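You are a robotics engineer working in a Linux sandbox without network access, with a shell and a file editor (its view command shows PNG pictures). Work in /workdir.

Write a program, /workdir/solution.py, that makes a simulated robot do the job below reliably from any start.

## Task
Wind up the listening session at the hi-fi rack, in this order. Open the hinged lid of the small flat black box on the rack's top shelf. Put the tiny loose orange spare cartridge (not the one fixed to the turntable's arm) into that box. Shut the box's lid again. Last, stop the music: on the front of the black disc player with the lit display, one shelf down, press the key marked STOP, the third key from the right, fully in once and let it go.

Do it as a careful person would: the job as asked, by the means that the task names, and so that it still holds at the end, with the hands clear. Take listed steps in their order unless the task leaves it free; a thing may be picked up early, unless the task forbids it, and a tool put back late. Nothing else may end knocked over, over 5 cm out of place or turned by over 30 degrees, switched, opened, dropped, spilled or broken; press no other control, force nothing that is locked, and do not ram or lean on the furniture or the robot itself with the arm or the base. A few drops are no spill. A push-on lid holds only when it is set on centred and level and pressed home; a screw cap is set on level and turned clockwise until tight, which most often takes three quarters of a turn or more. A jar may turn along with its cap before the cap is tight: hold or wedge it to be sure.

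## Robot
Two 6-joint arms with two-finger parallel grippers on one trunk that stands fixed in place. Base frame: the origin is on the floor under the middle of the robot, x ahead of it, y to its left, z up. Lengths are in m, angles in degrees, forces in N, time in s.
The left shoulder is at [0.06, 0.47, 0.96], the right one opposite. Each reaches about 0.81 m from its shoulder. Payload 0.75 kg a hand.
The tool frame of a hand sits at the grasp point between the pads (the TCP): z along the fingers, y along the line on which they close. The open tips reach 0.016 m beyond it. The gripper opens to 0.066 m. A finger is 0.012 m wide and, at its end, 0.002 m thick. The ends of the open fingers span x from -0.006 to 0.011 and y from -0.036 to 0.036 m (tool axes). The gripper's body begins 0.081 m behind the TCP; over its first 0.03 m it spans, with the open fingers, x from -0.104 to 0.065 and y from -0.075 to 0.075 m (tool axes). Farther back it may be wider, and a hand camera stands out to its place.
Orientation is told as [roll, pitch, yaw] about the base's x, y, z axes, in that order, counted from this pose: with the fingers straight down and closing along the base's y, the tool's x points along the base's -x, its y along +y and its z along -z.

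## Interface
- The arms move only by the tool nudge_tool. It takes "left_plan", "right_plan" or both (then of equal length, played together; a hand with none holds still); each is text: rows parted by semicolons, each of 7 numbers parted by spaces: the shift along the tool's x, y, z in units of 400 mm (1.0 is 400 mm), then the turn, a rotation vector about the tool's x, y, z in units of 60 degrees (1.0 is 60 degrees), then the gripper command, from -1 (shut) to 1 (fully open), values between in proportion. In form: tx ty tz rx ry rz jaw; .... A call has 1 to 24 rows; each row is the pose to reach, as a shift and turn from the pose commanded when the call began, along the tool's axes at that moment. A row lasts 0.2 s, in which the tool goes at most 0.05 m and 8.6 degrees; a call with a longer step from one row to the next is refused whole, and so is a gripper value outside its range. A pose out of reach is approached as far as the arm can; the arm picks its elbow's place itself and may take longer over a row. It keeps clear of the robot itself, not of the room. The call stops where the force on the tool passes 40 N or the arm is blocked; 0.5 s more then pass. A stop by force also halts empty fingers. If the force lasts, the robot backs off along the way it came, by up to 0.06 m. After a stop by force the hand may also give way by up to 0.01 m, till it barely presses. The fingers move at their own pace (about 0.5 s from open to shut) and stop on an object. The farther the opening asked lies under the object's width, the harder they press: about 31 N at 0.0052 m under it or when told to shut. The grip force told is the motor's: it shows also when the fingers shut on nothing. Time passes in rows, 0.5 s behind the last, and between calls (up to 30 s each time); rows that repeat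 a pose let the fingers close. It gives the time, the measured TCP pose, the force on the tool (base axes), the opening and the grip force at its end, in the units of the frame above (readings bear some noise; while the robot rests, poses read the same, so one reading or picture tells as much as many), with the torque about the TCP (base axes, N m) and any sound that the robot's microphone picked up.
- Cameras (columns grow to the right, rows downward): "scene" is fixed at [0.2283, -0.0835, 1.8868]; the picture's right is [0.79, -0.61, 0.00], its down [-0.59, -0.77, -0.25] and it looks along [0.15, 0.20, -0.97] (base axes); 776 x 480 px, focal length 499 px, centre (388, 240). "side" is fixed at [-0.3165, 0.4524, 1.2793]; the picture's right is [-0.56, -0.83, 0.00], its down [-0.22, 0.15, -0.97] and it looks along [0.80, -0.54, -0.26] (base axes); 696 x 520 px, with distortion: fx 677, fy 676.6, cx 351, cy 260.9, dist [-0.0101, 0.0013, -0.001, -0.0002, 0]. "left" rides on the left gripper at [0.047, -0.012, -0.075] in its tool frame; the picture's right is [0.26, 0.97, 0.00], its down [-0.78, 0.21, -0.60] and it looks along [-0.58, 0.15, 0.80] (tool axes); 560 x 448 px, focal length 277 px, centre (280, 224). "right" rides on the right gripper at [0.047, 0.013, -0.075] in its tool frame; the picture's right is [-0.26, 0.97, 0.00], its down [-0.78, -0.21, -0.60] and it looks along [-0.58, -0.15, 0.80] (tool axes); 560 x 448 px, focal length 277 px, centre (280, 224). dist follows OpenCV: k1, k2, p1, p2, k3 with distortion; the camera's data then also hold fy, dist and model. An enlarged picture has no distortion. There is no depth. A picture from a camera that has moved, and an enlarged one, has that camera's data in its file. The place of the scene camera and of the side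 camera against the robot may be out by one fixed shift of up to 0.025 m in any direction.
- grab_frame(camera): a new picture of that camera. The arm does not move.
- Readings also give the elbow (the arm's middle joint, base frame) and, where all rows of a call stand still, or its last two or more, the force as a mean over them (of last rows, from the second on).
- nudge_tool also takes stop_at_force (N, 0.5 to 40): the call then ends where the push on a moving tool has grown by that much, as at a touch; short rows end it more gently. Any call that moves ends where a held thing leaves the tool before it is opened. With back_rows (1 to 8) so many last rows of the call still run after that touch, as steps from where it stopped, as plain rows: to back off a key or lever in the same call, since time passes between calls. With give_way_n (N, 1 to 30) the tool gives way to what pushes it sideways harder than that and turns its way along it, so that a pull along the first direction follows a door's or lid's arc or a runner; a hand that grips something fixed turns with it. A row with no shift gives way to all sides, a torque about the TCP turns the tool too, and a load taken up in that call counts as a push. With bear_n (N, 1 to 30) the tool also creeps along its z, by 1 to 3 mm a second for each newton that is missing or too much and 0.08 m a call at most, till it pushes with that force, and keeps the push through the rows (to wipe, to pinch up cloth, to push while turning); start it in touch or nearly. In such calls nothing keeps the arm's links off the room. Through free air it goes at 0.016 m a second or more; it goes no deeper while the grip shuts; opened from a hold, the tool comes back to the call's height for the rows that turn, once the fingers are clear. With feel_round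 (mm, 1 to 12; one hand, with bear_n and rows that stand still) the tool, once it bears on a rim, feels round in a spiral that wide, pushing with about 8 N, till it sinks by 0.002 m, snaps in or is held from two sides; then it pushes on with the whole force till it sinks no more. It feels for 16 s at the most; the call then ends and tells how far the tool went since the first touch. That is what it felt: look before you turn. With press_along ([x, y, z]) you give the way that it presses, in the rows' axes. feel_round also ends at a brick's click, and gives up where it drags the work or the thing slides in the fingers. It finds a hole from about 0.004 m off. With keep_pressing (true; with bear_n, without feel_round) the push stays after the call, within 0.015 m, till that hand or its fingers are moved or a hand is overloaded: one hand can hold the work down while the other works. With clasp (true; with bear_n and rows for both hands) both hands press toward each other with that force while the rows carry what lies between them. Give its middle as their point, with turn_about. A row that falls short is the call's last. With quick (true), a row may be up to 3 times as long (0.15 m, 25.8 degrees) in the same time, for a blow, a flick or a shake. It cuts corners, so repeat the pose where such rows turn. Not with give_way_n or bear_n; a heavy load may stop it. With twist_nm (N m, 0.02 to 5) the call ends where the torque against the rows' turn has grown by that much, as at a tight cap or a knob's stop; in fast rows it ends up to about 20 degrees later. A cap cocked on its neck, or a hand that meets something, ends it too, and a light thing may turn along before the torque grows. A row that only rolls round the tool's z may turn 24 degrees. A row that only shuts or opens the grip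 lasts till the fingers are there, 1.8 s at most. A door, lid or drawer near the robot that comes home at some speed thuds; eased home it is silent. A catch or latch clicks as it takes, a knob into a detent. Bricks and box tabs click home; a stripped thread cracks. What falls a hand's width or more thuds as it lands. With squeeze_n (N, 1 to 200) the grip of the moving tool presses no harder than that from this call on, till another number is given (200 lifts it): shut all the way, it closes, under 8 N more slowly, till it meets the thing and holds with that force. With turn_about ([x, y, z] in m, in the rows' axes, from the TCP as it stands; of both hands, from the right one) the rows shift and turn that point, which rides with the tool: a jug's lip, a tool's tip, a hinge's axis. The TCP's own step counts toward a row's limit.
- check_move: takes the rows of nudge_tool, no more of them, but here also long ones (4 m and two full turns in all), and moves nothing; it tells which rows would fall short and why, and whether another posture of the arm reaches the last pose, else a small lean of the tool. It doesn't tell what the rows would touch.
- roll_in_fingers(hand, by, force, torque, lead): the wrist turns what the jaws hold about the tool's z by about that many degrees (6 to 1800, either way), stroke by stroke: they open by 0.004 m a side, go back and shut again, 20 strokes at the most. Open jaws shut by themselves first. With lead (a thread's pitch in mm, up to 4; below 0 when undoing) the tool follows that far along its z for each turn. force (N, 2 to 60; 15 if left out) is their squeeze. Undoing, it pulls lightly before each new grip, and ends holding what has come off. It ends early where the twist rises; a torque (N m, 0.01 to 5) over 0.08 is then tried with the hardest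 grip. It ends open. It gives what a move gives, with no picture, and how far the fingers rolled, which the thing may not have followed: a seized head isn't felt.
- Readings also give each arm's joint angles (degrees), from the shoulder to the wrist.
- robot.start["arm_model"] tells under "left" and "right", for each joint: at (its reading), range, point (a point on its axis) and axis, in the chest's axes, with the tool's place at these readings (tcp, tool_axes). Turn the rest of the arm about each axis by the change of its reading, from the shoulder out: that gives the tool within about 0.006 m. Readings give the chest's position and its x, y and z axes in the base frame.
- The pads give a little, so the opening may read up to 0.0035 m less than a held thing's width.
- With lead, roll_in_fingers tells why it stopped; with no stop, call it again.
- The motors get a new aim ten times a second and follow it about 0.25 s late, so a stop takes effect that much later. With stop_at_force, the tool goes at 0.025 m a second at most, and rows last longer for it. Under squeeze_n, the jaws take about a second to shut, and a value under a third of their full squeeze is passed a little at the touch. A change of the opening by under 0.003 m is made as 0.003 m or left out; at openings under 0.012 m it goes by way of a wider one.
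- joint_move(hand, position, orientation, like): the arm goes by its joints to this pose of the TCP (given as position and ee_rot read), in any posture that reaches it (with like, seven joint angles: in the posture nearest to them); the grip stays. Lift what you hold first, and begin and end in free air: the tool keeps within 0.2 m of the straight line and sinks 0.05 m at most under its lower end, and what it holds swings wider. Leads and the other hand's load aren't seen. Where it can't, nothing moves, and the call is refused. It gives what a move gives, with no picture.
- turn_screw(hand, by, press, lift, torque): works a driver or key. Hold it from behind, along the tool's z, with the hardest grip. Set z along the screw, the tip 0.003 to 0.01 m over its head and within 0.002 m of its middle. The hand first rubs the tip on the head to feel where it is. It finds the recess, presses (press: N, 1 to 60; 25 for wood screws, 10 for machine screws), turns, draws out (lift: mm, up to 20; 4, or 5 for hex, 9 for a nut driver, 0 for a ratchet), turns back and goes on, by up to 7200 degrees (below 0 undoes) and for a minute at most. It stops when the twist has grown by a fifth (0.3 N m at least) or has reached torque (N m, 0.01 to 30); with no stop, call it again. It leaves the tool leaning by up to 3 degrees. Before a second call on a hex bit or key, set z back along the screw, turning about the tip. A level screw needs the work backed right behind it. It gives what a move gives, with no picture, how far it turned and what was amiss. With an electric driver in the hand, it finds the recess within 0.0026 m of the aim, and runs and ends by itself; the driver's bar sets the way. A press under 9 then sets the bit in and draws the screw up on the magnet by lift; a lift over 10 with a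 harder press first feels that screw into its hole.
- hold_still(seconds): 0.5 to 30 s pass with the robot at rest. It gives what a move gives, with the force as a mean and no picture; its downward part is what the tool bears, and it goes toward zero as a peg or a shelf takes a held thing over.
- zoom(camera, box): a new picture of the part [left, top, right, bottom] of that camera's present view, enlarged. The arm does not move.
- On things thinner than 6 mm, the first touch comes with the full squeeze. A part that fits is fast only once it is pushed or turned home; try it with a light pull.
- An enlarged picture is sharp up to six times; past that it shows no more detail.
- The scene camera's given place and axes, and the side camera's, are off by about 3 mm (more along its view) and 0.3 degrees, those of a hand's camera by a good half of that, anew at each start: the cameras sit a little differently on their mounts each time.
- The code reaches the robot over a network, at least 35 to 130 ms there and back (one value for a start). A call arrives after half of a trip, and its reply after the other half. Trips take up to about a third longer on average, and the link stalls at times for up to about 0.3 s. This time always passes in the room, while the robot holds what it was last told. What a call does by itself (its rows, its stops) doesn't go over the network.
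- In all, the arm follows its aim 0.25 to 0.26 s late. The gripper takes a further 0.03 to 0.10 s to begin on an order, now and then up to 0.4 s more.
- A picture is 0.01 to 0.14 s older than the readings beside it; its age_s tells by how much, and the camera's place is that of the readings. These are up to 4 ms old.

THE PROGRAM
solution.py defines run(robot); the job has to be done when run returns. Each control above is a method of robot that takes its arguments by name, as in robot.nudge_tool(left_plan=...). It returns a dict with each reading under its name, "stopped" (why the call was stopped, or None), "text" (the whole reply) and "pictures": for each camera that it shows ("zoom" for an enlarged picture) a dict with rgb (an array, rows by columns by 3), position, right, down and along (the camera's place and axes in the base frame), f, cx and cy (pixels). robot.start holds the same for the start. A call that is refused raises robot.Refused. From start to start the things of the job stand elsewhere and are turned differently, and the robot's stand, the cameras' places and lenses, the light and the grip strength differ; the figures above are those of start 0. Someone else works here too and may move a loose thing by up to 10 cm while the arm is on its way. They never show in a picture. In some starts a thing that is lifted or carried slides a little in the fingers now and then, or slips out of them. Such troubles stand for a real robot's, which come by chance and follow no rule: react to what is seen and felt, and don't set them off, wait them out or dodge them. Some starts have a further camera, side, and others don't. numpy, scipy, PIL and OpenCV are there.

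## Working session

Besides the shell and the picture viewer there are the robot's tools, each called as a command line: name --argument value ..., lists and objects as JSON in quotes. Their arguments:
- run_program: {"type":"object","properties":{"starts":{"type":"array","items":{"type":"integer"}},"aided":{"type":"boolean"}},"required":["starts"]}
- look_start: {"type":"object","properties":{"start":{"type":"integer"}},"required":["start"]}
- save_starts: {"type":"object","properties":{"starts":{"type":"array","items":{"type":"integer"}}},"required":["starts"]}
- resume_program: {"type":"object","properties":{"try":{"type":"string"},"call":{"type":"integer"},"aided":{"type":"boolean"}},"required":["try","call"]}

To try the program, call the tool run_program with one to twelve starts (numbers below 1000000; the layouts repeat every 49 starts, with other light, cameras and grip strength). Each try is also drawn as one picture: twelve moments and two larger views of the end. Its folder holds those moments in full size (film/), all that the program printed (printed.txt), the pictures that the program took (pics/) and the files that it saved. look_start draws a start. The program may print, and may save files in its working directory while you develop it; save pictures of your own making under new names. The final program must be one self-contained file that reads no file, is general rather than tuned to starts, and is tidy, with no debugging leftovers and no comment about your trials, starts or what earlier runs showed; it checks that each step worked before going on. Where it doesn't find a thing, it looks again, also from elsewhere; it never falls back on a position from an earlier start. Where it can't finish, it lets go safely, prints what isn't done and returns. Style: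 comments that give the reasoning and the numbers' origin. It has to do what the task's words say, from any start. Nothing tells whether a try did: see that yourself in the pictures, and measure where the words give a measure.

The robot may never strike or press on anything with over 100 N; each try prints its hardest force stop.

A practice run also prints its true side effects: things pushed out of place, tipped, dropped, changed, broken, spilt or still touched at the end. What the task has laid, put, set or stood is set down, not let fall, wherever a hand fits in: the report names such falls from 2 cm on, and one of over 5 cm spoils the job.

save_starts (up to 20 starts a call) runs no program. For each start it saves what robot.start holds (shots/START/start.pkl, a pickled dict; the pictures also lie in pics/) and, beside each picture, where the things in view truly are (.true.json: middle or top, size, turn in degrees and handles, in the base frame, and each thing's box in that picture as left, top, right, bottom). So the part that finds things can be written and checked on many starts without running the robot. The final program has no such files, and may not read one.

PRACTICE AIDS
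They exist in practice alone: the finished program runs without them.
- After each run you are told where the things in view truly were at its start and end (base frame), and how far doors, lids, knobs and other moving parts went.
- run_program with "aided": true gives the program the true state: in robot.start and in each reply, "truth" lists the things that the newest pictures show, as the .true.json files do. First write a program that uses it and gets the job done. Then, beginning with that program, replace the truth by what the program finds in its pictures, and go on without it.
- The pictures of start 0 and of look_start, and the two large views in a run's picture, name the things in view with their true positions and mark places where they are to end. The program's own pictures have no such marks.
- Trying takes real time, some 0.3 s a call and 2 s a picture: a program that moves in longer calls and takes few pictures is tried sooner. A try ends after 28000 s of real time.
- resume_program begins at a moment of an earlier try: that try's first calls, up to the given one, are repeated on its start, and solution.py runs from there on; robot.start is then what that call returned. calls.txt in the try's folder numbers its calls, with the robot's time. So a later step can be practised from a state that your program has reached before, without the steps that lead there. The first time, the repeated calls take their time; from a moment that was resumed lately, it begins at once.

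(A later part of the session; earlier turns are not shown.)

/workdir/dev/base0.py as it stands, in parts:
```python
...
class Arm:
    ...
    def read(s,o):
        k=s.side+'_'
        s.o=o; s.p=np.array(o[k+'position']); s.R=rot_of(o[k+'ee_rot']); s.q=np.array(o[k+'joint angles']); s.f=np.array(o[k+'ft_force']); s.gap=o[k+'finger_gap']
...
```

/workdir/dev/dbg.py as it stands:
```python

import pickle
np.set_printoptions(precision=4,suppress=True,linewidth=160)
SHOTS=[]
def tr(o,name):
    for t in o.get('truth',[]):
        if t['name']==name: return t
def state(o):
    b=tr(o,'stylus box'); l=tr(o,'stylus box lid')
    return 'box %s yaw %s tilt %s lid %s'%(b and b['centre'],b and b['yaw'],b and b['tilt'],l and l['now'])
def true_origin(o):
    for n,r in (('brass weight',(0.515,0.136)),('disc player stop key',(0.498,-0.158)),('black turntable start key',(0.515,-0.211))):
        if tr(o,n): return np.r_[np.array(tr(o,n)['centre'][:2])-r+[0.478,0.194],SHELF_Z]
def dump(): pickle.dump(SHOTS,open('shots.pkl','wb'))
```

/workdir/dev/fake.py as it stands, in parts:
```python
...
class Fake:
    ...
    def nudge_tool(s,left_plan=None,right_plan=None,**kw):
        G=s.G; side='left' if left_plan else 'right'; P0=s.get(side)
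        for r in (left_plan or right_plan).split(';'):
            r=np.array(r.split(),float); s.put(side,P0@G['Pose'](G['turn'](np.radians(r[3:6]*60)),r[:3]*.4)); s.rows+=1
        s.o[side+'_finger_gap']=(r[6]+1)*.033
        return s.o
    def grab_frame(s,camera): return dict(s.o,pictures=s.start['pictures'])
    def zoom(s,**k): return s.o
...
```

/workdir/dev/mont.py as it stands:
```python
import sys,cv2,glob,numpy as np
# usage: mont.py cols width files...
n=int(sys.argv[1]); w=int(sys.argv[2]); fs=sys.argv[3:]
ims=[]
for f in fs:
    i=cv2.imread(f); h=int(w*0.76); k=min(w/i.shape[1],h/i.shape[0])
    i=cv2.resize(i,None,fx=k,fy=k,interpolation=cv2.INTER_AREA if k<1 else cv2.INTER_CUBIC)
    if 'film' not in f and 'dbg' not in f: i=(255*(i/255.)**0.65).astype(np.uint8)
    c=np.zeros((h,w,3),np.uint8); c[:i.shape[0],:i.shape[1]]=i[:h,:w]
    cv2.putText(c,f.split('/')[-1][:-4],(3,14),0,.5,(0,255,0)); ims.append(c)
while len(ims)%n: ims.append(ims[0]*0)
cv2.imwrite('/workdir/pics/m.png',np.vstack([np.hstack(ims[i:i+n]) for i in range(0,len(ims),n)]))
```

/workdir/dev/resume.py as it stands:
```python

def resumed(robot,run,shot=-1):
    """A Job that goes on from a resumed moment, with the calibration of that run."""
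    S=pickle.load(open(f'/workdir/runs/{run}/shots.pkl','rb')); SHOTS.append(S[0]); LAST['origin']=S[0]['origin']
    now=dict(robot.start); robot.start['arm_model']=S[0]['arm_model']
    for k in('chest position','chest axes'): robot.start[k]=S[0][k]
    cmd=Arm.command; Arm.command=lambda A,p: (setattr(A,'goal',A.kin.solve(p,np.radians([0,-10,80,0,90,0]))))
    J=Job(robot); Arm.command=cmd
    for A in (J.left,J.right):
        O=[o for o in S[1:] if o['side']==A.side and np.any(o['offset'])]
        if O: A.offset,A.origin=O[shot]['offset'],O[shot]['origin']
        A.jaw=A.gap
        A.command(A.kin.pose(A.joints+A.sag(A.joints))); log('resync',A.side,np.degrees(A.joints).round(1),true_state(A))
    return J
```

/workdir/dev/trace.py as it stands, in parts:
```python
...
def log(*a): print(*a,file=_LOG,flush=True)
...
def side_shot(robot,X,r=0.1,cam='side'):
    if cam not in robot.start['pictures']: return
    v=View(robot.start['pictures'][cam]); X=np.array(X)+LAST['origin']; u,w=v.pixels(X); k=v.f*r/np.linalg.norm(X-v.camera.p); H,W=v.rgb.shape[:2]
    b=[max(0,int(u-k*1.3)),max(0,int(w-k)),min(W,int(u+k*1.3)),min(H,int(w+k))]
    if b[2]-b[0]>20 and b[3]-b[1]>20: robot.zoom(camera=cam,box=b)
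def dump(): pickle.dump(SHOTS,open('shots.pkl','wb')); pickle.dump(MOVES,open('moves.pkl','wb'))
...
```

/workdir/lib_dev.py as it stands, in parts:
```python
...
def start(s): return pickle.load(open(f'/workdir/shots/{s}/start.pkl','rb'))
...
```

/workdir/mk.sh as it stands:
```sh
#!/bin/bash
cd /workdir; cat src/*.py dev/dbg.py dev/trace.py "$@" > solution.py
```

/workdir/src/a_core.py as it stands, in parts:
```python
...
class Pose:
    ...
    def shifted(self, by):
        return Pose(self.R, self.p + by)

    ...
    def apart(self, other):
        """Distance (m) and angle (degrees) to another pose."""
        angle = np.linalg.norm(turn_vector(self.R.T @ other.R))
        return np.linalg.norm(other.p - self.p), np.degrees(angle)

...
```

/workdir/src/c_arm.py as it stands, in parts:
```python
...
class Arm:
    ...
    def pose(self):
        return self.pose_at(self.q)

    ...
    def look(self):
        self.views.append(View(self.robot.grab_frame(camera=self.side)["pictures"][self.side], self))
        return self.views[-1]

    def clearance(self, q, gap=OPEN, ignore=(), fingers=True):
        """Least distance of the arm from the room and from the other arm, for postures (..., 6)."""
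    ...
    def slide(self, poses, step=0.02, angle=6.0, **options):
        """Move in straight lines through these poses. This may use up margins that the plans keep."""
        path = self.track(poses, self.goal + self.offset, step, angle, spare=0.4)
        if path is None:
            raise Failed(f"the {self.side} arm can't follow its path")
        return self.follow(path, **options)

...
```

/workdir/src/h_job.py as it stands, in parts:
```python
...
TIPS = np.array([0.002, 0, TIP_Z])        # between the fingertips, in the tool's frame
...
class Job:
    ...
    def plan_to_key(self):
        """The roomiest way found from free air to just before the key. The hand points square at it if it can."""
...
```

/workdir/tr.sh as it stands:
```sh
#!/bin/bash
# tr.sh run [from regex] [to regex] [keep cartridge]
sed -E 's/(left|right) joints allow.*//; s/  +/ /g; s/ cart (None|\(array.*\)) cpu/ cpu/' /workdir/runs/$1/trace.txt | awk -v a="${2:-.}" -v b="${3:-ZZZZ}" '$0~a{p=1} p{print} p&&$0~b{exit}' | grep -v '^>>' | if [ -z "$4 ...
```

View /workdir/runs/034_start5/film.png

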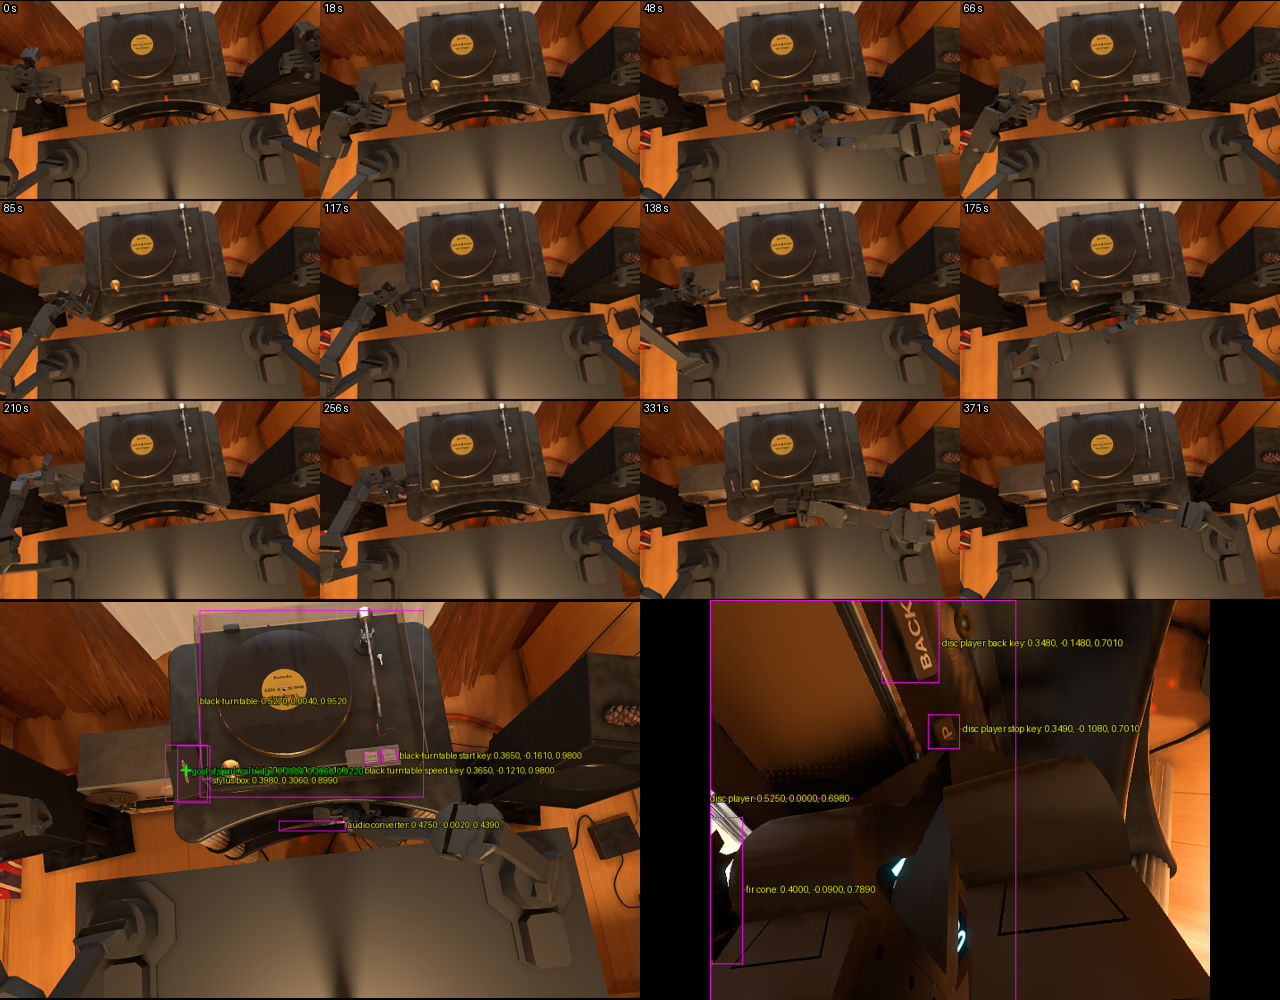

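```bash
cd /workdir && cat > dev/p7.py <<'E'

def run(robot):
    try:
        J=resumed(robot,'034_start5'); A=J.right; A.jaw=0; P=A.pose
        side_shot(robot,[-0.05,-0.354,-0.05],0.13); side_shot(robot,[-0.07,-0.354,-0.03],0.12,'scene'); A.look()
        for d in ((-3,0,0),(-6,0,0),(-10,0,0),(-14,0,0),(-6,0,-4),(-10,0,-8),(-14,0,-10),(-20,0,-10),(-20,0,0),(-20,0,6),(-30,0,6)):
            r=A.slide([P.shifted(np.array(d)*0.001)],step=0.004); log('  want',(P.shifted(np.array(d)*0.001)@TIPS*1000).round(),np.degrees(A.joints-A.goal).round(1),A.reply['right_ft_torque'])
    finally: dump()
E
./mk.sh dev/resume.py dev/p7.py
```

```text
(no output)
```

resume_program --try "034_start5" --call 170 --aided true

```text
start 5: the program ran to its end; ended at 381 s after 14 calls; force stops 2, the hardest at 45 N; side effects: none; picture: runs/035_start5/film.png
truly, at the start (base frame, m): stylus box lid middle [0.388, 0.315, 0.916], turned to -0.0 degrees (shut 0.0, open 105.0); spare cartridge middle [0.307, -0.03, 0.893], turned -90.0 degrees; stylus box middle [0.389, 0.315, 0.899], turned -83.0 degrees; disc player stop key middle [0.348, -0.108, 0.701], slid to -0.0 (shut 0.0, open 0.002); brass weight middle [0.365, 0.186, 0.986], turned -90.0 degrees; fir cone middle [0.401, -0.728, 0.967], turned -96.0 degrees; black turntable start key middle [0.365, -0.161, 0.98], slid to -0.0 (shut 0.0, open 0.002); black turntable speed key middle [0.365, -0.121, 0.98], slid to -0.0 (shut 0.0, open 0.002); record middle [0.54, 0.054, 0.995], turned -90.0 degrees; black turntable platter middle [0.54, 0.054, 0.981], turned to -0.0 degrees (shut 0.0, open 360.0); fir cone middle [0.349, -0.855, 0.965], turned 76.0 degrees; black turntable cue lever middle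 [0.582, -0.176, 0.985], turned to -0.0 degrees (shut 0.0, open 50.0)
truly, at the end (base frame, m): stylus box lid middle [0.397, 0.306, 0.916], turned to -0.0 degrees (shut 0.0, open 105.0); spare cartridge middle [0.39, 0.311, 0.899], turned -20.0 degrees; stylus box middle [0.398, 0.306, 0.899], turned -81.0 degrees; disc player stop key middle [0.348, -0.108, 0.701], slid to -0.0 (shut 0.0, open 0.002); disc player pause key middle [0.348, -0.07, 0.701], slid to -0.0 (shut 0.0, open 0.002); disc player back key middle [0.348, -0.148, 0.701], slid to -0.0 (shut 0.0, open 0.002); disc player play key middle [0.348, -0.03, 0.701], slid to -0.0 (shut 0.0, open 0.002); disc player next key middle [0.348, -0.184, 0.701], slid to -0.0 (shut 0.0, open 0.002); fir cone middle [0.4, -0.09, 0.789], turned -88.0 degrees; disc player open key middle [0.348, 0.02, 0.701], slid to -0.0 (shut 0.0, open 0.002); red ornament middle [0.35, -0.249, 0.649], turned -90.0 degrees; disc player middle [0.525, 0.0, 0.698], turned -90.0 degrees; disc tray middle [0.441, 0.125, 0.726], slid to 0.0 (shut 0.0, open 0.15); black turntable speed key middle [0.365, -0.121, 0.98], slid to -0.0 (shut 0.0, open 0.002); black turntable start key middle [0.365, -0.161, 0.98], slid to -0.0 (shut 0.0, open 0.002); black turntable middle [0.527, 0.004, 0.952], turned -90.0 degrees
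truly, parts that move: stylus box lid turns from 0 (shut) to 105 (open) degrees: -0 at the start, -0 to 90.1 on the way, -0 at the end; disc player stop key slides from 0 (shut) to 2 (open) mm: -0 at the start, -0 to 2 on the way, -0 at the end; black turntable start key slides from 0 (shut) to 2 (open) mm: -0 at the start, -0 to -0 on the way, -0 at the end; black turntable speed key slides from 0 (shut) to 2 (open) mm: -0 at the start, -0 to -0 on the way, -0 at the end; black turntable platter turns from 0 (shut) to 360 (open) degrees: -0 at the start, -0 to -0 on the way, 0 at the end; black turntable cue lever turns from 0 (shut) to 50 (open) degrees: -0 at the start, -0 to -0 on the way, -0 at the end; turntable lid turns from 0 (shut) to 75 (open) degrees: -0 at the start, -0 to -0 on the way, -0 at the end; disc player open key slides from 0 (shut) to 2 (open) mm: -0 at the start, -0 to -0 on the way, -0 at the end
```

```bash
cd /workdir && ./tr.sh 035_start5 | sed -E 's/box [-0-9 ]+y[-0-9]+ t[0-9]+( lid [-0-9.]+)?//; s/stops so far.*at [0-9]+ N//'; ls runs/035_start5/pics; python3 dev/mont.py 2 700 $(ls runs/035_start5/pics/*zoom*.png) $(ls runs/035_start5/pics/*right.png | tail -1)
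```

```text
resync left [ -4. -30.7 90.8 0.8 110.2 -3.4]  KEY 2.0
resync right [ 64.3 42.1 107. -60.5 30.6 31.2]  KEY 1.5
run:1497 r n2 t369 tip 14 -354 -182 h0 d58 g0 f 4 6 -7 |  
 want [ 15. -353. -181.] [ 0.1 0.1 0.1 -0. 0.1 -0. ] [0.29, 0.22, 0.07]
run:1497 r n2 t370 tip 11 -355 -183 h0 d58 g0 f 4 9 -8 |  
 want [ 12. -353. -181.] [ 0. 0.2 0.2 -0.3 0.1 0.1] [0.27, 0.27, 0.06]
run:1497 r n2 t371 tip 7 -355 -184 h0 d58 g0 f 5 8 -9 |  
 want [ 8. -353. -181.] [-0.1 0.3 0.1 -0.4 0. 0.4] [0.23, 0.2, 0.1]
run:1497 r n2 t372 tip 2 -356 -185 h0 d58 g0 f 4 10 -11 |  
 want [ 4. -353. -181.] [ 0.1 0.4 0.2 -0.4 0.2 0.3] [0.27, 0.25, 0.06]
run:1497 r n4 t374 tip 12 -351 -185 h1 d58 g0 f -4 -7 6 |  
 want [ 12. -353. -185.] [-0. 0.1 -0.4 0.7 -0. -0.8] [-0.27, -0.21, -0.12]
run:1497 r n3 t375 tip 7 -353 -189 h1 d58 g0 f 0 2 5 |  
 want [ 8. -353. -189.] [-0.1 -0.1 0.1 -0.1 -0.4 0.1] [-0.24, -0.11, -0.24]
run:1497 r n3 t376 tip 2 -354 -193 h1 d58 g0 f 0 -3 4 |  
 want [ 4. -353. -191.] [-0.1 -0.1 0.4 -0.1 -0.5 0.1] [0.23, 0.08, 0.25]
run:1497 r n3 t377 tip -2 -354 -193 h0 d58 g0 f 4 7 -10 |  
 want [ -2. -353. -191.] [-0.1 0.2 -0. 0.2 -0.1 -0.3] [0.29, 0.2, 0.1]
run:1497 r n4 t379 tip -4 -356 -185 h0 d58 g0 f 5 9 -12 |  
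 want [ -2. -353. -181.] [-0. 0.4 0.3 -0.3 -0.1 0.6] [0.27, 0.15, 0.21]
run:1497 r n3 t380 tip -4 -355 -180 h0 d58 g0 f 4 8 -12 |  
 want [ -2. -353. -175.] [ 0.1 0.5 0.2 -0.3 -0.1 0.7] [0.22, 0.11, 0.24]
run:1497 r n4 t381 tip -14 -355 -179 h0 d58 g0 f 5 9 -11 |  
 want [ -12. -353. -175.] [ 0.1 0.4 0.1 -0. 0. 0. ] [0.29, 0.18, 0.22]
208_right.json
208_right.pngls: cannot access 'runs/035_start5/pics/*zoom*.png': No such file or directory
```

View /workdir/pics/m.png

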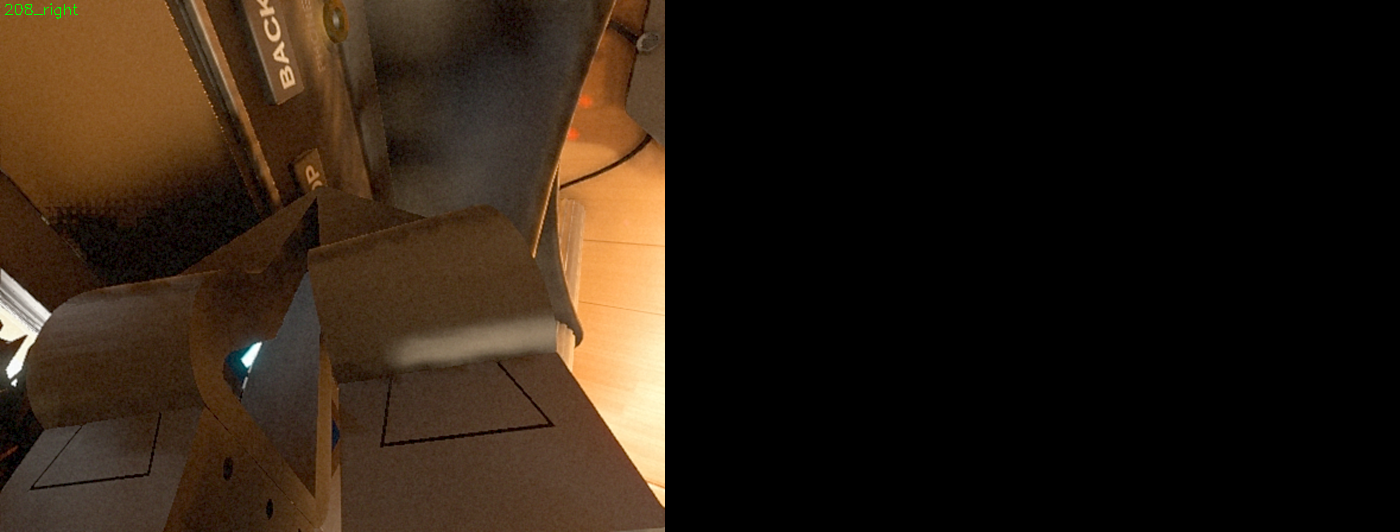

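```bash
cd /workdir && cat > dev/p7.py <<'E'

def run(robot):
    print({k:v for k,v in robot.start.items() if k.startswith('right')}); print(robot.start['text'][-300:])
    for cam,b in (('scene',[330,300,560,440]),('side',[200,150,696,520])): robot.zoom(camera=cam,box=b)
    robot.grab_frame(camera='right')
    o=robot.nudge_tool(right_plan='0 0 0 0 0 0 -0.8; 0 0 0 0 0 0 -0.8; 0 0 0 0 0 0 -0.8'); print({k:v for k,v in o.items() if k.startswith('right')})
    robot.grab_frame(camera='right')
E
./mk.sh dev/resume.py dev/p7.py
```

```text
(no output)
```

resume_program --try "034_start5" --call 171

```text
start 5: the program ran to its end; ended at 370 s after 5 calls; force stops 0; side effects: cd player stop is still touched; picture: runs/036_start5/film.png
truly, at the start (base frame, m): stylus box lid middle [0.388, 0.315, 0.916], turned to -0.0 degrees (shut 0.0, open 105.0); spare cartridge middle [0.307, -0.03, 0.893], turned -90.0 degrees; stylus box middle [0.389, 0.315, 0.899], turned -83.0 degrees; disc player stop key middle [0.348, -0.108, 0.701], slid to -0.0 (shut 0.0, open 0.002); brass weight middle [0.365, 0.186, 0.986], turned -90.0 degrees; fir cone middle [0.401, -0.728, 0.967], turned -96.0 degrees; black turntable start key middle [0.365, -0.161, 0.98], slid to -0.0 (shut 0.0, open 0.002); black turntable speed key middle [0.365, -0.121, 0.98], slid to -0.0 (shut 0.0, open 0.002); record middle [0.54, 0.054, 0.995], turned -90.0 degrees; black turntable platter middle [0.54, 0.054, 0.981], turned to -0.0 degrees (shut 0.0, open 360.0); fir cone middle [0.349, -0.855, 0.965], turned 76.0 degrees; black turntable cue lever middle [0.582, -0.176, 0.985], turned to -0.0 degrees (shut 0.0, open 50.0)
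truly, at the end (base frame, m): stylus box lid middle [0.397, 0.306, 0.916], turned to -0.0 degrees (shut 0.0, open 105.0); stylus box middle [0.398, 0.306, 0.899], turned -81.0 degrees; disc player stop key middle [0.348, -0.108, 0.701], slid to -0.0 (shut 0.0, open 0.002); disc player pause key middle [0.348, -0.07, 0.701], slid to -0.0 (shut 0.0, open 0.002); disc player back key middle [0.348, -0.148, 0.701], slid to -0.0 (shut 0.0, open 0.002); disc player play key middle [0.348, -0.03, 0.701], slid to -0.0 (shut 0.0, open 0.002); fir cone middle [0.4, -0.09, 0.789], turned -88.0 degrees; disc player open key middle [0.348, 0.02, 0.701], slid to -0.0 (shut 0.0, open 0.002); red ornament middle [0.35, -0.249, 0.649], turned -90.0 degrees; disc player middle [0.525, 0.0, 0.698], turned -90.0 degrees; disc tray middle [0.441, 0.125, 0.726], slid to 0.0 (shut 0.0, open 0.15); black turntable speed key middle [0.365, -0.121, 0.98], slid to -0.0 (shut 0.0, open 0.002); black turntable start key middle [0.365, -0.161, 0.98], slid to -0.0 (shut 0.0, open 0.002); black turntable middle [0.527, 0.004, 0.952], turned -90.0 degrees; audio converter middle [0.475, -0.002, 0.439], turned -90.0 degrees; black turntable platter middle [0.54, 0.054, 0.981], turned to 0.0 degrees (shut 0.0, open 360.0)
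truly, parts that move: stylus box lid turns from 0 (shut) to 105 (open) degrees: -0 at the start, -0 to -0 on the way, -0 at the end; disc player stop key slides from 0 (shut) to 2 (open) mm: -0 at the start, -0 to 2 on the way, -0 at the end; black turntable start key slides from 0 (shut) to 2 (open) mm: -0 at the start, -0 to -0 on the way, -0 at the end; black turntable speed key slides from 0 (shut) to 2 (open) mm: -0 at the start, -0 to -0 on the way, -0 at the end; black turntable platter turns from 0 (shut) to 360 (open) degrees: -0 at the start, -0 to -0 on the way, 0 at the end; black turntable cue lever turns from 0 (shut) to 50 (open) degrees: -0 at the start, -0 to -0 on the way, -0 at the end; disc player back key slides from 0 (shut) to 2 (open) mm: -0 at the start, -0 to -0 on the way, -0 at the end; disc tray slides from 0 (shut) to 150 (open) mm: 0 at the start, 0 to 0 on the way, 0 at the end
{'right_position': [0.331, -0.1091, 0.7122], 'right_ee_rot': [-31.5, -2.5, 86.8], 'right_ft_force': [29.2, 10.1, -7.0], 'right_ft_torque': [0.77, 0.15, 0.39], 'right_finger_gap': 0.0, 'right_grip_force': 26.8, 'right_joint angles': [65.1, 42.3, 0.0, 107.7, -64.0, 31.7, 35.4], 'right_elbow': [0.1632, -0.2472, 1.1421], "right joints allow a turn about the tool's z of": [140.0, -40.0]}
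5.1, 42.3, 0.0, 107.7, -64.0, 31.7, 35.4]
right_elbow: [0.1632, -0.2472, 1.1421]
right joints allow a turn about the tool's z of: [140.0, -40.0]
chest position: [0.0006, 0.0002, 0.9598]
chest axes: [[1.0, 0.0, -0.0008], [0.0, 1.0, -0.0003], [0.0008, 0.0003, 1.0]]
stops so far: 2, the hardest at 45 N
{'right_position': [0.3271, -0.1091, 0.7094], 'right_ee_rot': [-31.3, -2.0, 87.0], 'right_ft_force': [24.3, 10.2, -13.2], 'right_mean force': [24.78, 10.5, -12.78], 'right_ft_torque': [0.68, 0.19, 0.44], 'right_finger_gap': 0.0081, 'right_grip_force': 7.2, 'right_joint angles': [65.6, 42.6, 0.0, 107.7, -63.7, 31.9, 35.3], 'right_elbow': [0.1621, -0.2449, 1.141], "right joints allow a turn about the tool's z of": [140.0, -40.0]}
```

```bash
cd /workdir && ls runs/036_start5/pics; python3 - <<'E'
import cv2,glob,numpy as np
f=sorted(glob.glob('/workdir/runs/036_start5/pics/*right.png')); print(f)
ims=[cv2.resize((255*(cv2.imread(x)[80:240,180:340]/255.)**.6).astype(np.uint8),None,fx=4,fy=4,interpolation=cv2.INTER_CUBIC) for x in f[-2:]]
z=[cv2.resize((255*(cv2.imread(x)/255.)**.6).astype(np.uint8),(640,440)) for x in sorted(glob.glob('/workdir/runs/036_start5/pics/*zoom*.png'))]
cv2.imwrite('/workdir/pics/m.png',np.vstack([np.hstack(ims),np.hstack(z)]))
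E
```

```text
208_zoom.json
208_zoom.png
209_zoom.json
209_zoom.png
210_right.json
210_right.png
212_right.json
212_right.png
['/workdir/runs/036_start5/pics/210_right.png', '/workdir/runs/036_start5/pics/212_right.png']
```

View /workdir/pics/m.png

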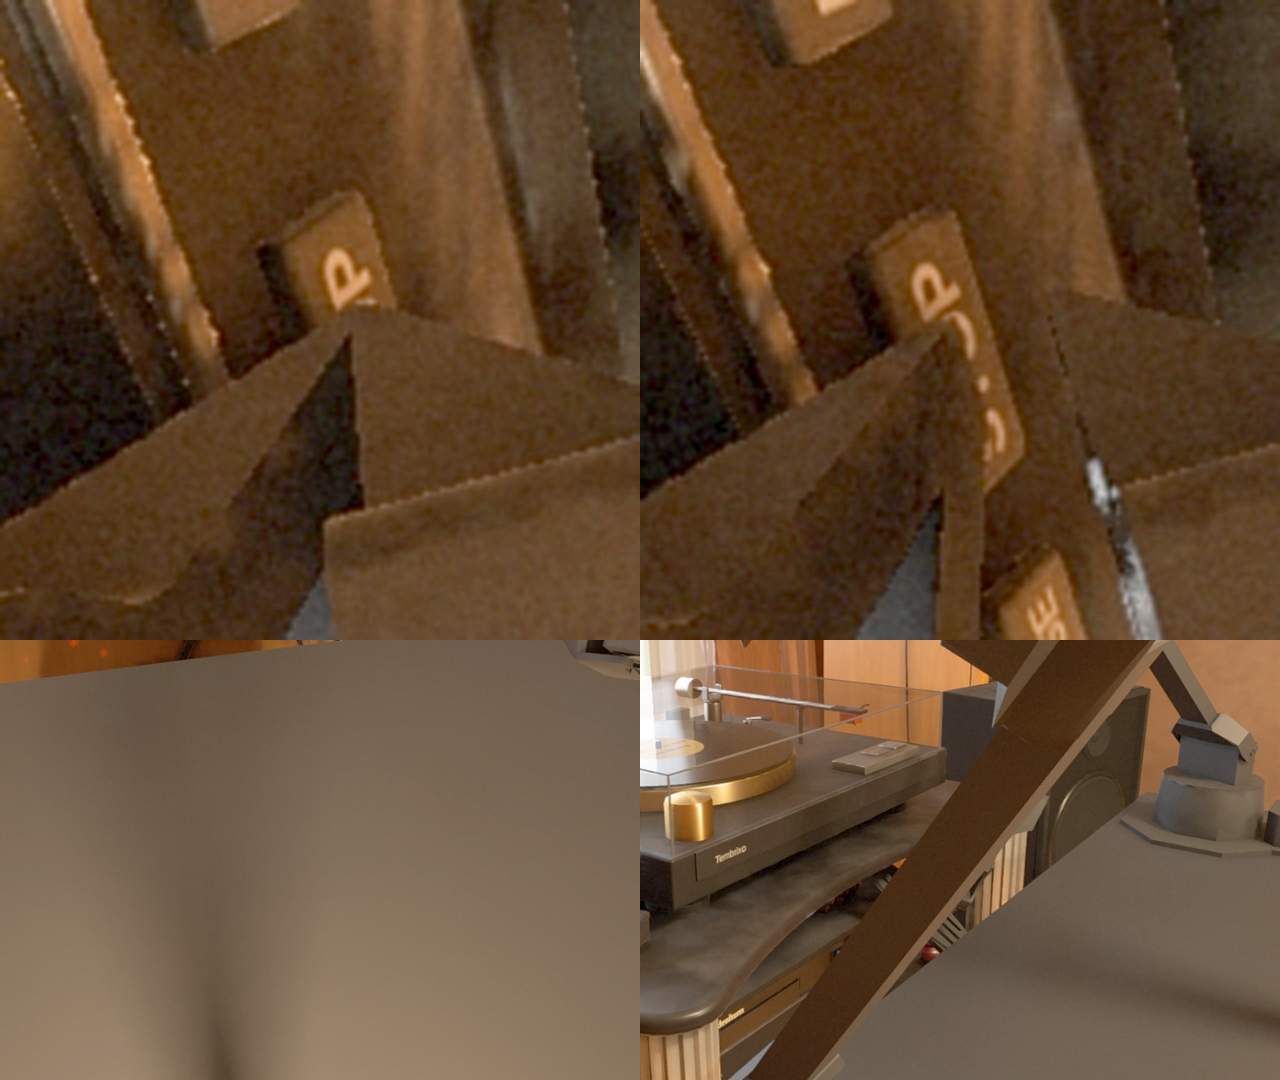

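```bash
cd /workdir && for f in runs/03[0-4]_*/trace.txt; do python3 - $f <<'E'
import sys,re
L=open(sys.argv[1]).read().split('\n'); out=[]
for l in L:
    if l.startswith('<< seek_key'): out.append(re.search(r'\[.*?\]',l).group(0).split()[-1])
    if l.startswith('press_key'):
        m=re.search(r'tip (-?\d+) (-?\d+) (-?\d+) h\S+ d(\d+) g\d+ f (-?\d+)',l); k=re.search(r'KEY ([\d.]+)',l)
        out.append('%s,%s f%s%s%s'%(m.group(1),m.group(3)[2:],m.group(5),' K'+k.group(1) if k else '','*' if 'click' in l else '')); d=m.group(4)
if out: print(sys.argv[1][5:16],'d'+d,' | '.join(out))
E
done
```

```text
030_start0/ d24 -0.1855] | 7,95 f4 | 16,92 f-6 | 18,90 f-5 K0.8 | 19,90 f-8 K2.0* | 20,90 f-10 K2.0 | 21,91 f-11 K2.0 | -1,87 f7
030_start3/ d25 -0.1841] | 7,95 f6 | 15,93 f-5 | 18,92 f-6 | 19,92 f-8 K1.3* | 20,91 f-12 K2.0 | 20,89 f-16 K2.0 | -1,87 f8
031_start9/ d31 -0.1872] | 6,94 f5 | 15,92 f-6 | 17,91 f-4 | 18,91 f-6 K0.7 | 20,91 f-7 K2.0* | 21,92 f-11 K2.0 | 21,92 f-19 K2.0 | -1,87 f5
032_start1/ d25 -0.1861] | 9,93 f5 | 16,92 f-8 | 18,91 f-5 K0.3 | 20,90 f-6 K2.0* | 20,90 f-11 K2.0 | 20,91 f-17 K2.0 | -1,88 f6
032_start10 d25 -0.1836] | 7,94 f4 | 16,88 f-5 | 19,88 f-4 | 20,87 f-6 K0.6 | 22,88 f-7 K2.0* | 22,88 f-11 K2.0 | 22,89 f-17 K2.0 | -2,88 f6
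032_start13 d24 -0.1861] | 7,95 f4 | 16,92 f-5 | 18,89 f-6 K2.0* | 18,89 f-12 K2.0 | 18,90 f-15 K2.0 | 0,86 f6
032_start2/ d48 -0.1849] | 7,90 f3 | 15,88 f-5 | 18,87 f-5 K0.8* | 19,87 f-8 K2.0 | 19,87 f-13 K2.0 | -1,86 f6
034_start18 d54 -0.184] | 7,90 f3 | 15,88 f-5 | 17,86 f-3 K0.2* | 18,87 f-6 K1.6* | 19,87 f-11 K2.0 | 17,87 f0
034_start24 d24 ] | 8,90 f2 | 16,85 f-6 | 19,86 f-8 K1.8* | 19,87 f-12 K2.0 | 19,89 f-17 K2.0 | -1,85 f6
034_start5/ d56 -0.1811] | 6,86 f2 | 16,82 f-3 | 17,81 f-4 K0.9* | 18,81 f-6 K2.0 | 19,81 f-7 K2.0 | 16,81 f29
034_start6/ d24 -0.1871] | 6,00 f9 | 15,94 f-10 | 16,94 f-12 K0.7 | 17,94 f-17 K2.0* | 18,94 f-19 K2.0 | 18,95 f-28 K1.8 | -1,88 f11
034_start7/ d49 -0.1812] | 9,86 f2 | 15,87 f-5 | 17,86 f-3 K1.7* | 18,86 f-9 K2.0 | 18,86 f-14 K2.0 | -1,86 f4
```

```bash
cd /workdir && grep -l "out of reach" runs/0[23]*/trace.txt; awk '$2>305 && $2<325' runs/034_start18/calls.txt; cat > dev/p7.py <<'E'

ALL=["shelf","pillars","turntable's feet","plinth","cover","player","fir cones on it","left speaker","right speaker","robot's table"]
def run(robot):
    try:
        J=resumed(robot,'034_start18'); A=J.right; A.jaw=0; way=J.plan_to_key(); log(len(way),way[0].p)
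        i=int(np.argmin([A.pose.apart(w)[0] for w in way]))
        for w in way[i:-2]:
            r=A.slide([w],step=0.008,angle=4)
            log('   want',(w@TIPS*1000).round(),*['%s %.1f/%.1f'%(n[:7],A.clearance(A.q,0,[m for m in ALL if m!=n])*1000,A.clearance(A.goal+A.offset,0,[m for m in ALL if m!=n])*1000) for n in('shelf',"robot's table",'plinth')],np.degrees(A.joints-A.goal).round(1))
            if 'leant' in A.reply['text']: robot.zoom(camera='scene',box=[250,150,530,330])
    finally: dump()
E
./mk.sh dev/resume.py dev/p7.py; python3 - <<'E'
import pickle,json
print(open('/workdir/runs/034_start18/pics/000_scene.json').read()[:500]); print(open('/workdir/runs/034_start18/pics/000_side.json').read()[:500])
E
```

```text
runs/034_start21/trace.txt
137 306.8 s nudge_tool
138 307.6 s nudge_tool
139 310.4 s nudge_tool
140 313.4 s nudge_tool
141 315.9 s nudge_tool
142 318.9 s nudge_tool
143 321.5 s nudge_tool
144 323.9 s nudge_tool
{"position": [0.0418, -0.0572, 1.7816], "right": [0.3811, -0.9245, 0.0], "down": [-0.8852, -0.3649, -0.2884], "along": [0.2667, 0.1099, -0.9575], "f": 517.8, "cx": 388.0, "cy": 240.0, "age_s": 0.093}
{"position": [-0.2753, 0.5664, 1.3051], "right": [-0.7564, -0.6542, 0.0], "down": [-0.2163, 0.2501, -0.9438], "along": [0.6174, -0.7138, -0.3306], "f": 684.8, "cx": 351.0, "cy": 260.9, "fy": 684.4, "dist": [-0.0101, 0.0013, -0.001, -0.0002, 0], "model": "radial", "age_s": 0.089}
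```

View /workdir/runs/034_start18/film/11_345s.png

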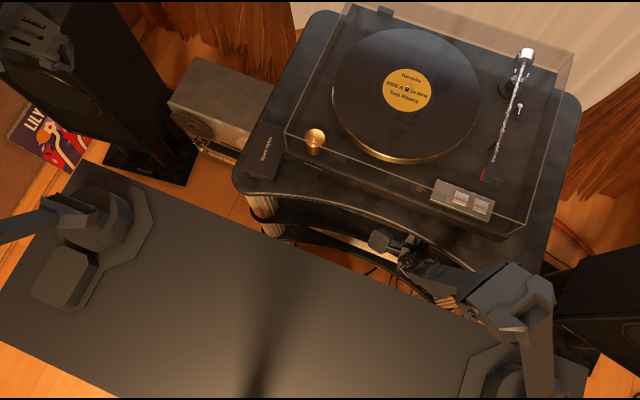

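```bash
cd /workdir && sed -i "s/if 'leant' in A.reply\['text'\]: robot.zoom(camera='scene',box=\[250,150,530,330\])/if 'leant' in A.reply['text']: robot.zoom(camera='scene',box=[330,170,530,330])/" dev/p7.py && ./mk.sh dev/resume.py dev/p7.py
```

```text
(no output)
```

resume_program --try "034_start18" --call 142 --aided true

```text
start 18: the program ran to its end; ended at 361 s after 38 calls; force stops 0; side effects: none; picture: runs/037_start18/film.png
truly, at the start (base frame, m): stylus box lid middle [0.329, 0.195, 0.916], turned to -0.0 degrees (shut 0.0, open 105.0); spare cartridge middle [0.304, -0.178, 0.893], turned -159.0 degrees; stylus box middle [0.33, 0.195, 0.899], turned -90.0 degrees; disc player stop key middle [0.348, -0.208, 0.701], slid to -0.0 (shut 0.0, open 0.002); brass weight middle [0.365, 0.086, 0.986], turned -90.0 degrees; black turntable speed key middle [0.365, -0.221, 0.98], slid to -0.0 (shut 0.0, open 0.002); black turntable start key middle [0.365, -0.261, 0.98], slid to -0.0 (shut 0.0, open 0.002); turntable lid middle [0.521, -0.096, 1.028], turned to -0.0 degrees (shut 0.0, open 75.0); record middle [0.54, -0.046, 0.995], turned -90.0 degrees; black turntable platter middle [0.54, -0.046, 0.981], turned to -0.0 degrees (shut 0.0, open 360.0); black turntable middle [0.527, -0.096, 0.952], turned -90.0 degrees; fir cone middle [0.39, -0.015, 0.791], turned -86.0 degrees; fir cone middle [0.4, -0.19, 0.789], turned -88.0 degrees; black turntable cue lever middle [0.582, -0.276, 0.985], turned to -0.0 degrees (shut 0.0, open 50.0); black turntable arm tube middle [0.636, -0.246, 1.022], turned to -0.1 degrees (shut 0.0, open 14.0); black turntable tonearm middle [0.643, -0.246, 1.016], turned to -0.0 degrees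 (shut 0.0, open 51.0)
truly, at the end (base frame, m): stylus box lid middle [0.336, 0.188, 0.916], turned to -0.0 degrees (shut 0.0, open 105.0); spare cartridge middle [0.326, 0.2, 0.899], turned -23.0 degrees; stylus box middle [0.337, 0.188, 0.899], turned -85.0 degrees; disc player stop key middle [0.348, -0.208, 0.701], slid to -0.0 (shut 0.0, open 0.002); disc player open key middle [0.348, -0.08, 0.701], slid to -0.0 (shut 0.0, open 0.002); disc player play key middle [0.348, -0.13, 0.701], slid to -0.0 (shut 0.0, open 0.002); disc player pause key middle [0.348, -0.17, 0.701], slid to -0.0 (shut 0.0, open 0.002); fir cone middle [0.39, -0.015, 0.791], turned -86.0 degrees; fir cone middle [0.4, -0.19, 0.789], turned -88.0 degrees; fir cone middle [0.445, -0.088, 0.79], turned -93.0 degrees; disc player back key middle [0.348, -0.248, 0.701], slid to -0.0 (shut 0.0, open 0.002); disc tray middle [0.441, 0.025, 0.726], slid to 0.0 (shut 0.0, open 0.15); disc player power key middle [0.348, 0.085, 0.675], slid to -0.0 (shut 0.0, open 0.002); disc player next key middle [0.348, -0.284, 0.701], slid to -0.0 (shut 0.0, open 0.002); disc player middle [0.525, -0.1, 0.698], turned -90.0 degrees; red ornament middle [0.35, -0.349, 0.649], turned -90.0 degrees
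truly, parts that move: stylus box lid turns from 0 (shut) to 105 (open) degrees: -0 at the start, -0 to 90 on the way, -0 at the end; disc player stop key slides from 0 (shut) to 2 (open) mm: -0 at the start, -0 to -0 on the way, -0 at the end; black turntable speed key slides from 0 (shut) to 2 (open) mm: -0 at the start, -0 to -0 on the way, -0 at the end; black turntable start key slides from 0 (shut) to 2 (open) mm: -0 at the start, -0 to -0 on the way, -0 at the end; turntable lid turns from 0 (shut) to 75 (open) degrees: -0 at the start, -0 to -0 on the way, -0 at the end; black turntable platter turns from 0 (shut) to 360 (open) degrees: -0 at the start, -0 to -0 on the way, 0 at the end; black turntable cue lever turns from 0 (shut) to 50 (open) degrees: -0 at the start, -0 to -0 on the way, -0 at the end; black turntable arm tube turns from 0 (shut) to 14 (open) degrees: -0.1 at the start, -0.1 to -0.1 on the way, -0.1 at the end
```

```bash
cd /workdir && ./tr.sh 037_start18 | sed -E 's/box [-0-9 ]+y[-0-9]+ t[0-9]+( lid [-0-9.]+)?//; s/stops so far.*at [0-9]+ N//; s/the right wrist leant on something, up to/LEAN/; s/^run:[0-9]+ r n. t[0-9]+//' | tail -n +4 | paste - - | sed 's/robot.s/table/; s/  */ /g'; ls runs/037_start18/pics/*.png; python3 dev/mont.py 2 700 $(ls runs/037_start18/pics/*zoom*.png | head -4)
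```

```text
 tip -86 -240 -93 h0 d72 g0 f 2 9 -7 | 	 want [ -86. -240. -92.] shelf 20.9/20.9 table 18.7/19.7 plinth 44.3/43.4 [ 0.2 0.1 -0.1 -0.1 0.1 0.3]
 tip -86 -241 -101 h0 d73 g0 f -1 -2 4 | 	 want [ -86. -240. -100.] shelf 13.0/13.7 table 15.1/15.8 plinth 46.0/45.8 [-0.1 -0.1 0.3 0. -0.3 0. ]
 tip -92 -238 -107 h1 d76 g0 f -5 -10 4 | 	 want [ -91. -240. -108.] shelf 8.0/7.2 table 12.8/13.4 plinth 48.0/47.5 [ 0.1 0. -0.3 0.3 0. -0.2]
 tip -99 -238 -115 h2 d79 g0 f -4 -9 5 | 	 want [ -98. -240. -115.] shelf 7.8/7.0 table 9.5/10.5 plinth 48.9/48.1 [ 0.1 -0. 0. 0.2 -0.4 0.1]
 tip -103 -237 -120 h2 d82 g0 f -5 -12 3 | 	 want [-102. -240. -121.] shelf 7.0/6.1 table 8.1/8.9 plinth 48.7/48.0 [ 0.2 0.1 -0.3 -0.1 -0.2 0.2]
 tip -108 -238 -125 h3 d85 g0 f -4 -10 3 | 	 want [-108. -240. -126.] shelf 6.0/5.6 table 7.0/7.5 plinth 49.8/49.9 [ 0.2 -0. -0.2 -0. 0. 0.2]
 tip -113 -238 -130 h9 d89 g0 f -5 -13 3 | 	 want [-113. -240. -131.] shelf 4.9/5.4 table 6.2/5.9 plinth 52.6/53.5 [ 0. 0. -0.4 0.2 0.3 -0.2]
 tip -117 -238 -134 h172 d88 g0 f -5 -9 2 | 	 want [-117. -240. -136.] shelf 3.9/4.1 table 5.1/4.8 plinth 57.1/58.7 [ 0.1 -0.1 -0.3 -0.2 0.1 0.1]
 tip -125 -238 -138 h175 d83 g0 f -7 -10 3 | 	 want [-124. -240. -139.] shelf 2.0/1.9 table 2.7/3.0 plinth 61.0/61.0 [-0. -0.2 -0. 0.4 -0.2 -0.3]
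 tip -128 -238 -139 h178 d79 g0 f -6 -11 3 | 	 want [-130. -240. -140.] shelf 1.9/3.0 table 3.7/2.8 plinth 49.4/50.4 [-0.1 0.1 -0.4 0.1 0.2 -0.2]
 tip -129 -238 -139 h179 d76 g0 f -7 -11 3 | 	 want [-130. -240. -140.] shelf 6.4/7.9 table 6.6/5.9 plinth 39.4/39.9 [ 0. 0. -0.4 0. 0.2 0. ]
 tip -127 -239 -139 h178 d74 g0 f -7 -11 4 | 	 want [-129. -240. -140.] shelf 7.1/8.3 table 11.2/10.0 plinth 29.6/30.7 [-0.1 -0. -0.2 0.2 -0.1 -0.2]
 tip -124 -239 -141 h179 d74 g0 f -8 -11 4 | 	 want [-124. -240. -142.] shelf 9.0/10.3 table 11.3/10.7 plinth 24.9/24.2 [ 0.1 -0.1 -0.1 -0.1 -0.1 0.2]
 tip -117 -240 -143 h178 d74 g0 f -7 -11 6 | 	 want [-117. -240. -144.] shelf 8.3/9.5 table 11.6/10.1 plinth 19.6/20.3 [-0.1 -0.2 0.1 0.4 0. -0.5]
 tip -108 -240 -145 h-178 d77 g0 f -4 -5 0 | LEAN 10 N	 want [-106. -240. -147.] shelf 5.6/5.9 table 7.6/6.4 plinth 22.2/20.5 [ 0.3 -0.1 -0.1 0. 0.6 -0.2]
 tip -99 -239 -148 h-177 d80 g0 f 1 5 -3 | LEAN 13 N	 want [ -94. -240. -148.] shelf 3.7/3.0 table 4.0/4.6 plinth 24.8/21.0 [ 0.6 0. 0.1 0.3 0.3 -0.4]
 tip -93 -238 -148 h-179 d82 g0 f -7 -5 12 | LEAN 17 N	 want [ -84. -240. -150.] shelf 1.7/0.7 table 2.2/-0.3 plinth 26.3/20.8 [ 0.8 -0.2 0.2 1. 0.5 -0.9]
 tip -83 -236 -151 h176 d86 g0 f -3 2 8 | LEAN 23 N	 want [ -77. -240. -154.] shelf 1.3/-0.2 table -4.6/1.4 plinth 29.0/23.2 [ 0.9 -0.4 0. 0.3 0.2 -0.4]
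 tip -72 -238 -156 h44 d89 g0 f 0 2 6 | LEAN 17 N	 want [ -68. -240. -159.] shelf 2.7/1.0 table -0.7/3.5 plinth 33.1/29.1 [ 0.5 -0.5 0.3 0.2 -0.1 -0.4]
 tip -65 -239 -163 h7 d87 g0 f 0 4 7 | LEAN 7 N	 want [ -63. -240. -165.] shelf 3.7/1.8 table 1.6/3.9 plinth 34.5/32.4 [ 0.3 -0.4 0.3 0.2 -0.2 -0.4]
 tip -55 -241 -168 h1 d84 g0 f 2 2 5 | LEAN 6 N	 want [ -56. -240. -169.] shelf 2.0/3.1 table 4.7/3.6 plinth 36.6/37.8 [-0.2 -0.2 0.2 0.1 -0.2 -0.5]
 tip -48 -241 -173 h0 d81 g0 f 3 3 4 | 	 want [ -49. -240. -173.] shelf 3.0/3.7 table 5.4/4.7 plinth 40.8/41.8 [-0.2 -0. 0. 0.2 0.1 -0.5]
 tip -41 -240 -175 h0 d77 g0 f 2 2 6 | 	 want [ -41. -240. -176.] shelf 5.2/5.0 table 5.7/5.7 plinth 47.1/46.8 [ 0.1 -0.1 -0. -0.2 0.2 0.2]
 tip -33 -240 -179 h0 d74 g0 f 1 2 6 | 	 want [ -34. -240. -180.] shelf 6.5/7.3 table 7.6/7.0 plinth 50.9/51.1 [-0. -0.1 0.1 -0.3 -0.1 0.2]
 tip -28 -241 -184 h0 d72 g0 f 0 0 5 | 	 want [ -28. -240. -183.] shelf 11.0/10.3 table 8.8/8.7 plinth 54.3/54.7 [-0.1 0.1 -0. 0.3 -0. -0.4]
 tip -20 -240 -185 h0 d68 g0 f 1 2 5 | 	 want [ -20. -240. -185.] shelf 13.8/13.6 table 10.7/10.7 plinth 60.5/60.0 [ 0.1 0.1 -0.1 -0.4 0.1 0.6]
 tip -13 -241 -188 h0 d65 g0 f 2 1 4 | 	 want [ -14. -240. -188.] shelf 15.0/15.0 table 12.3/12.2 plinth 66.7/66.7 [ 0. 0.1 -0.1 0.1 0.4 -0.1]
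 tip -8 -241 -190 h0 d62 g0 f 1 1 4 | 	 want [ -8. -240. -190.] shelf 16.7/17.1 table 13.2/13.4 plinth 73.9/74.3 [-0.1 -0.2 0.2 0.2 -0.2 -0.2]
 tip -5 -240 -190 h0 d58 g0 f 2 1 4 | 	 want [ -4. -240. -190.] shelf 16.9/16.8 table 10.8/11.0 plinth 76.3/76.1 [ 0.1 -0. 0. 0.2 0. -0.1]
runs/037_start18/pics/193_zoom.png
runs/037_start18/pics/195_zoom.png
runs/037_start18/pics/197_zoom.png
runs/037_start18/pics/200_zoom.png
runs/037_start18/pics/202_zoom.png
runs/037_start18/pics/204_zoom.png
runs/037_start18/pics/206_zoom.png
```

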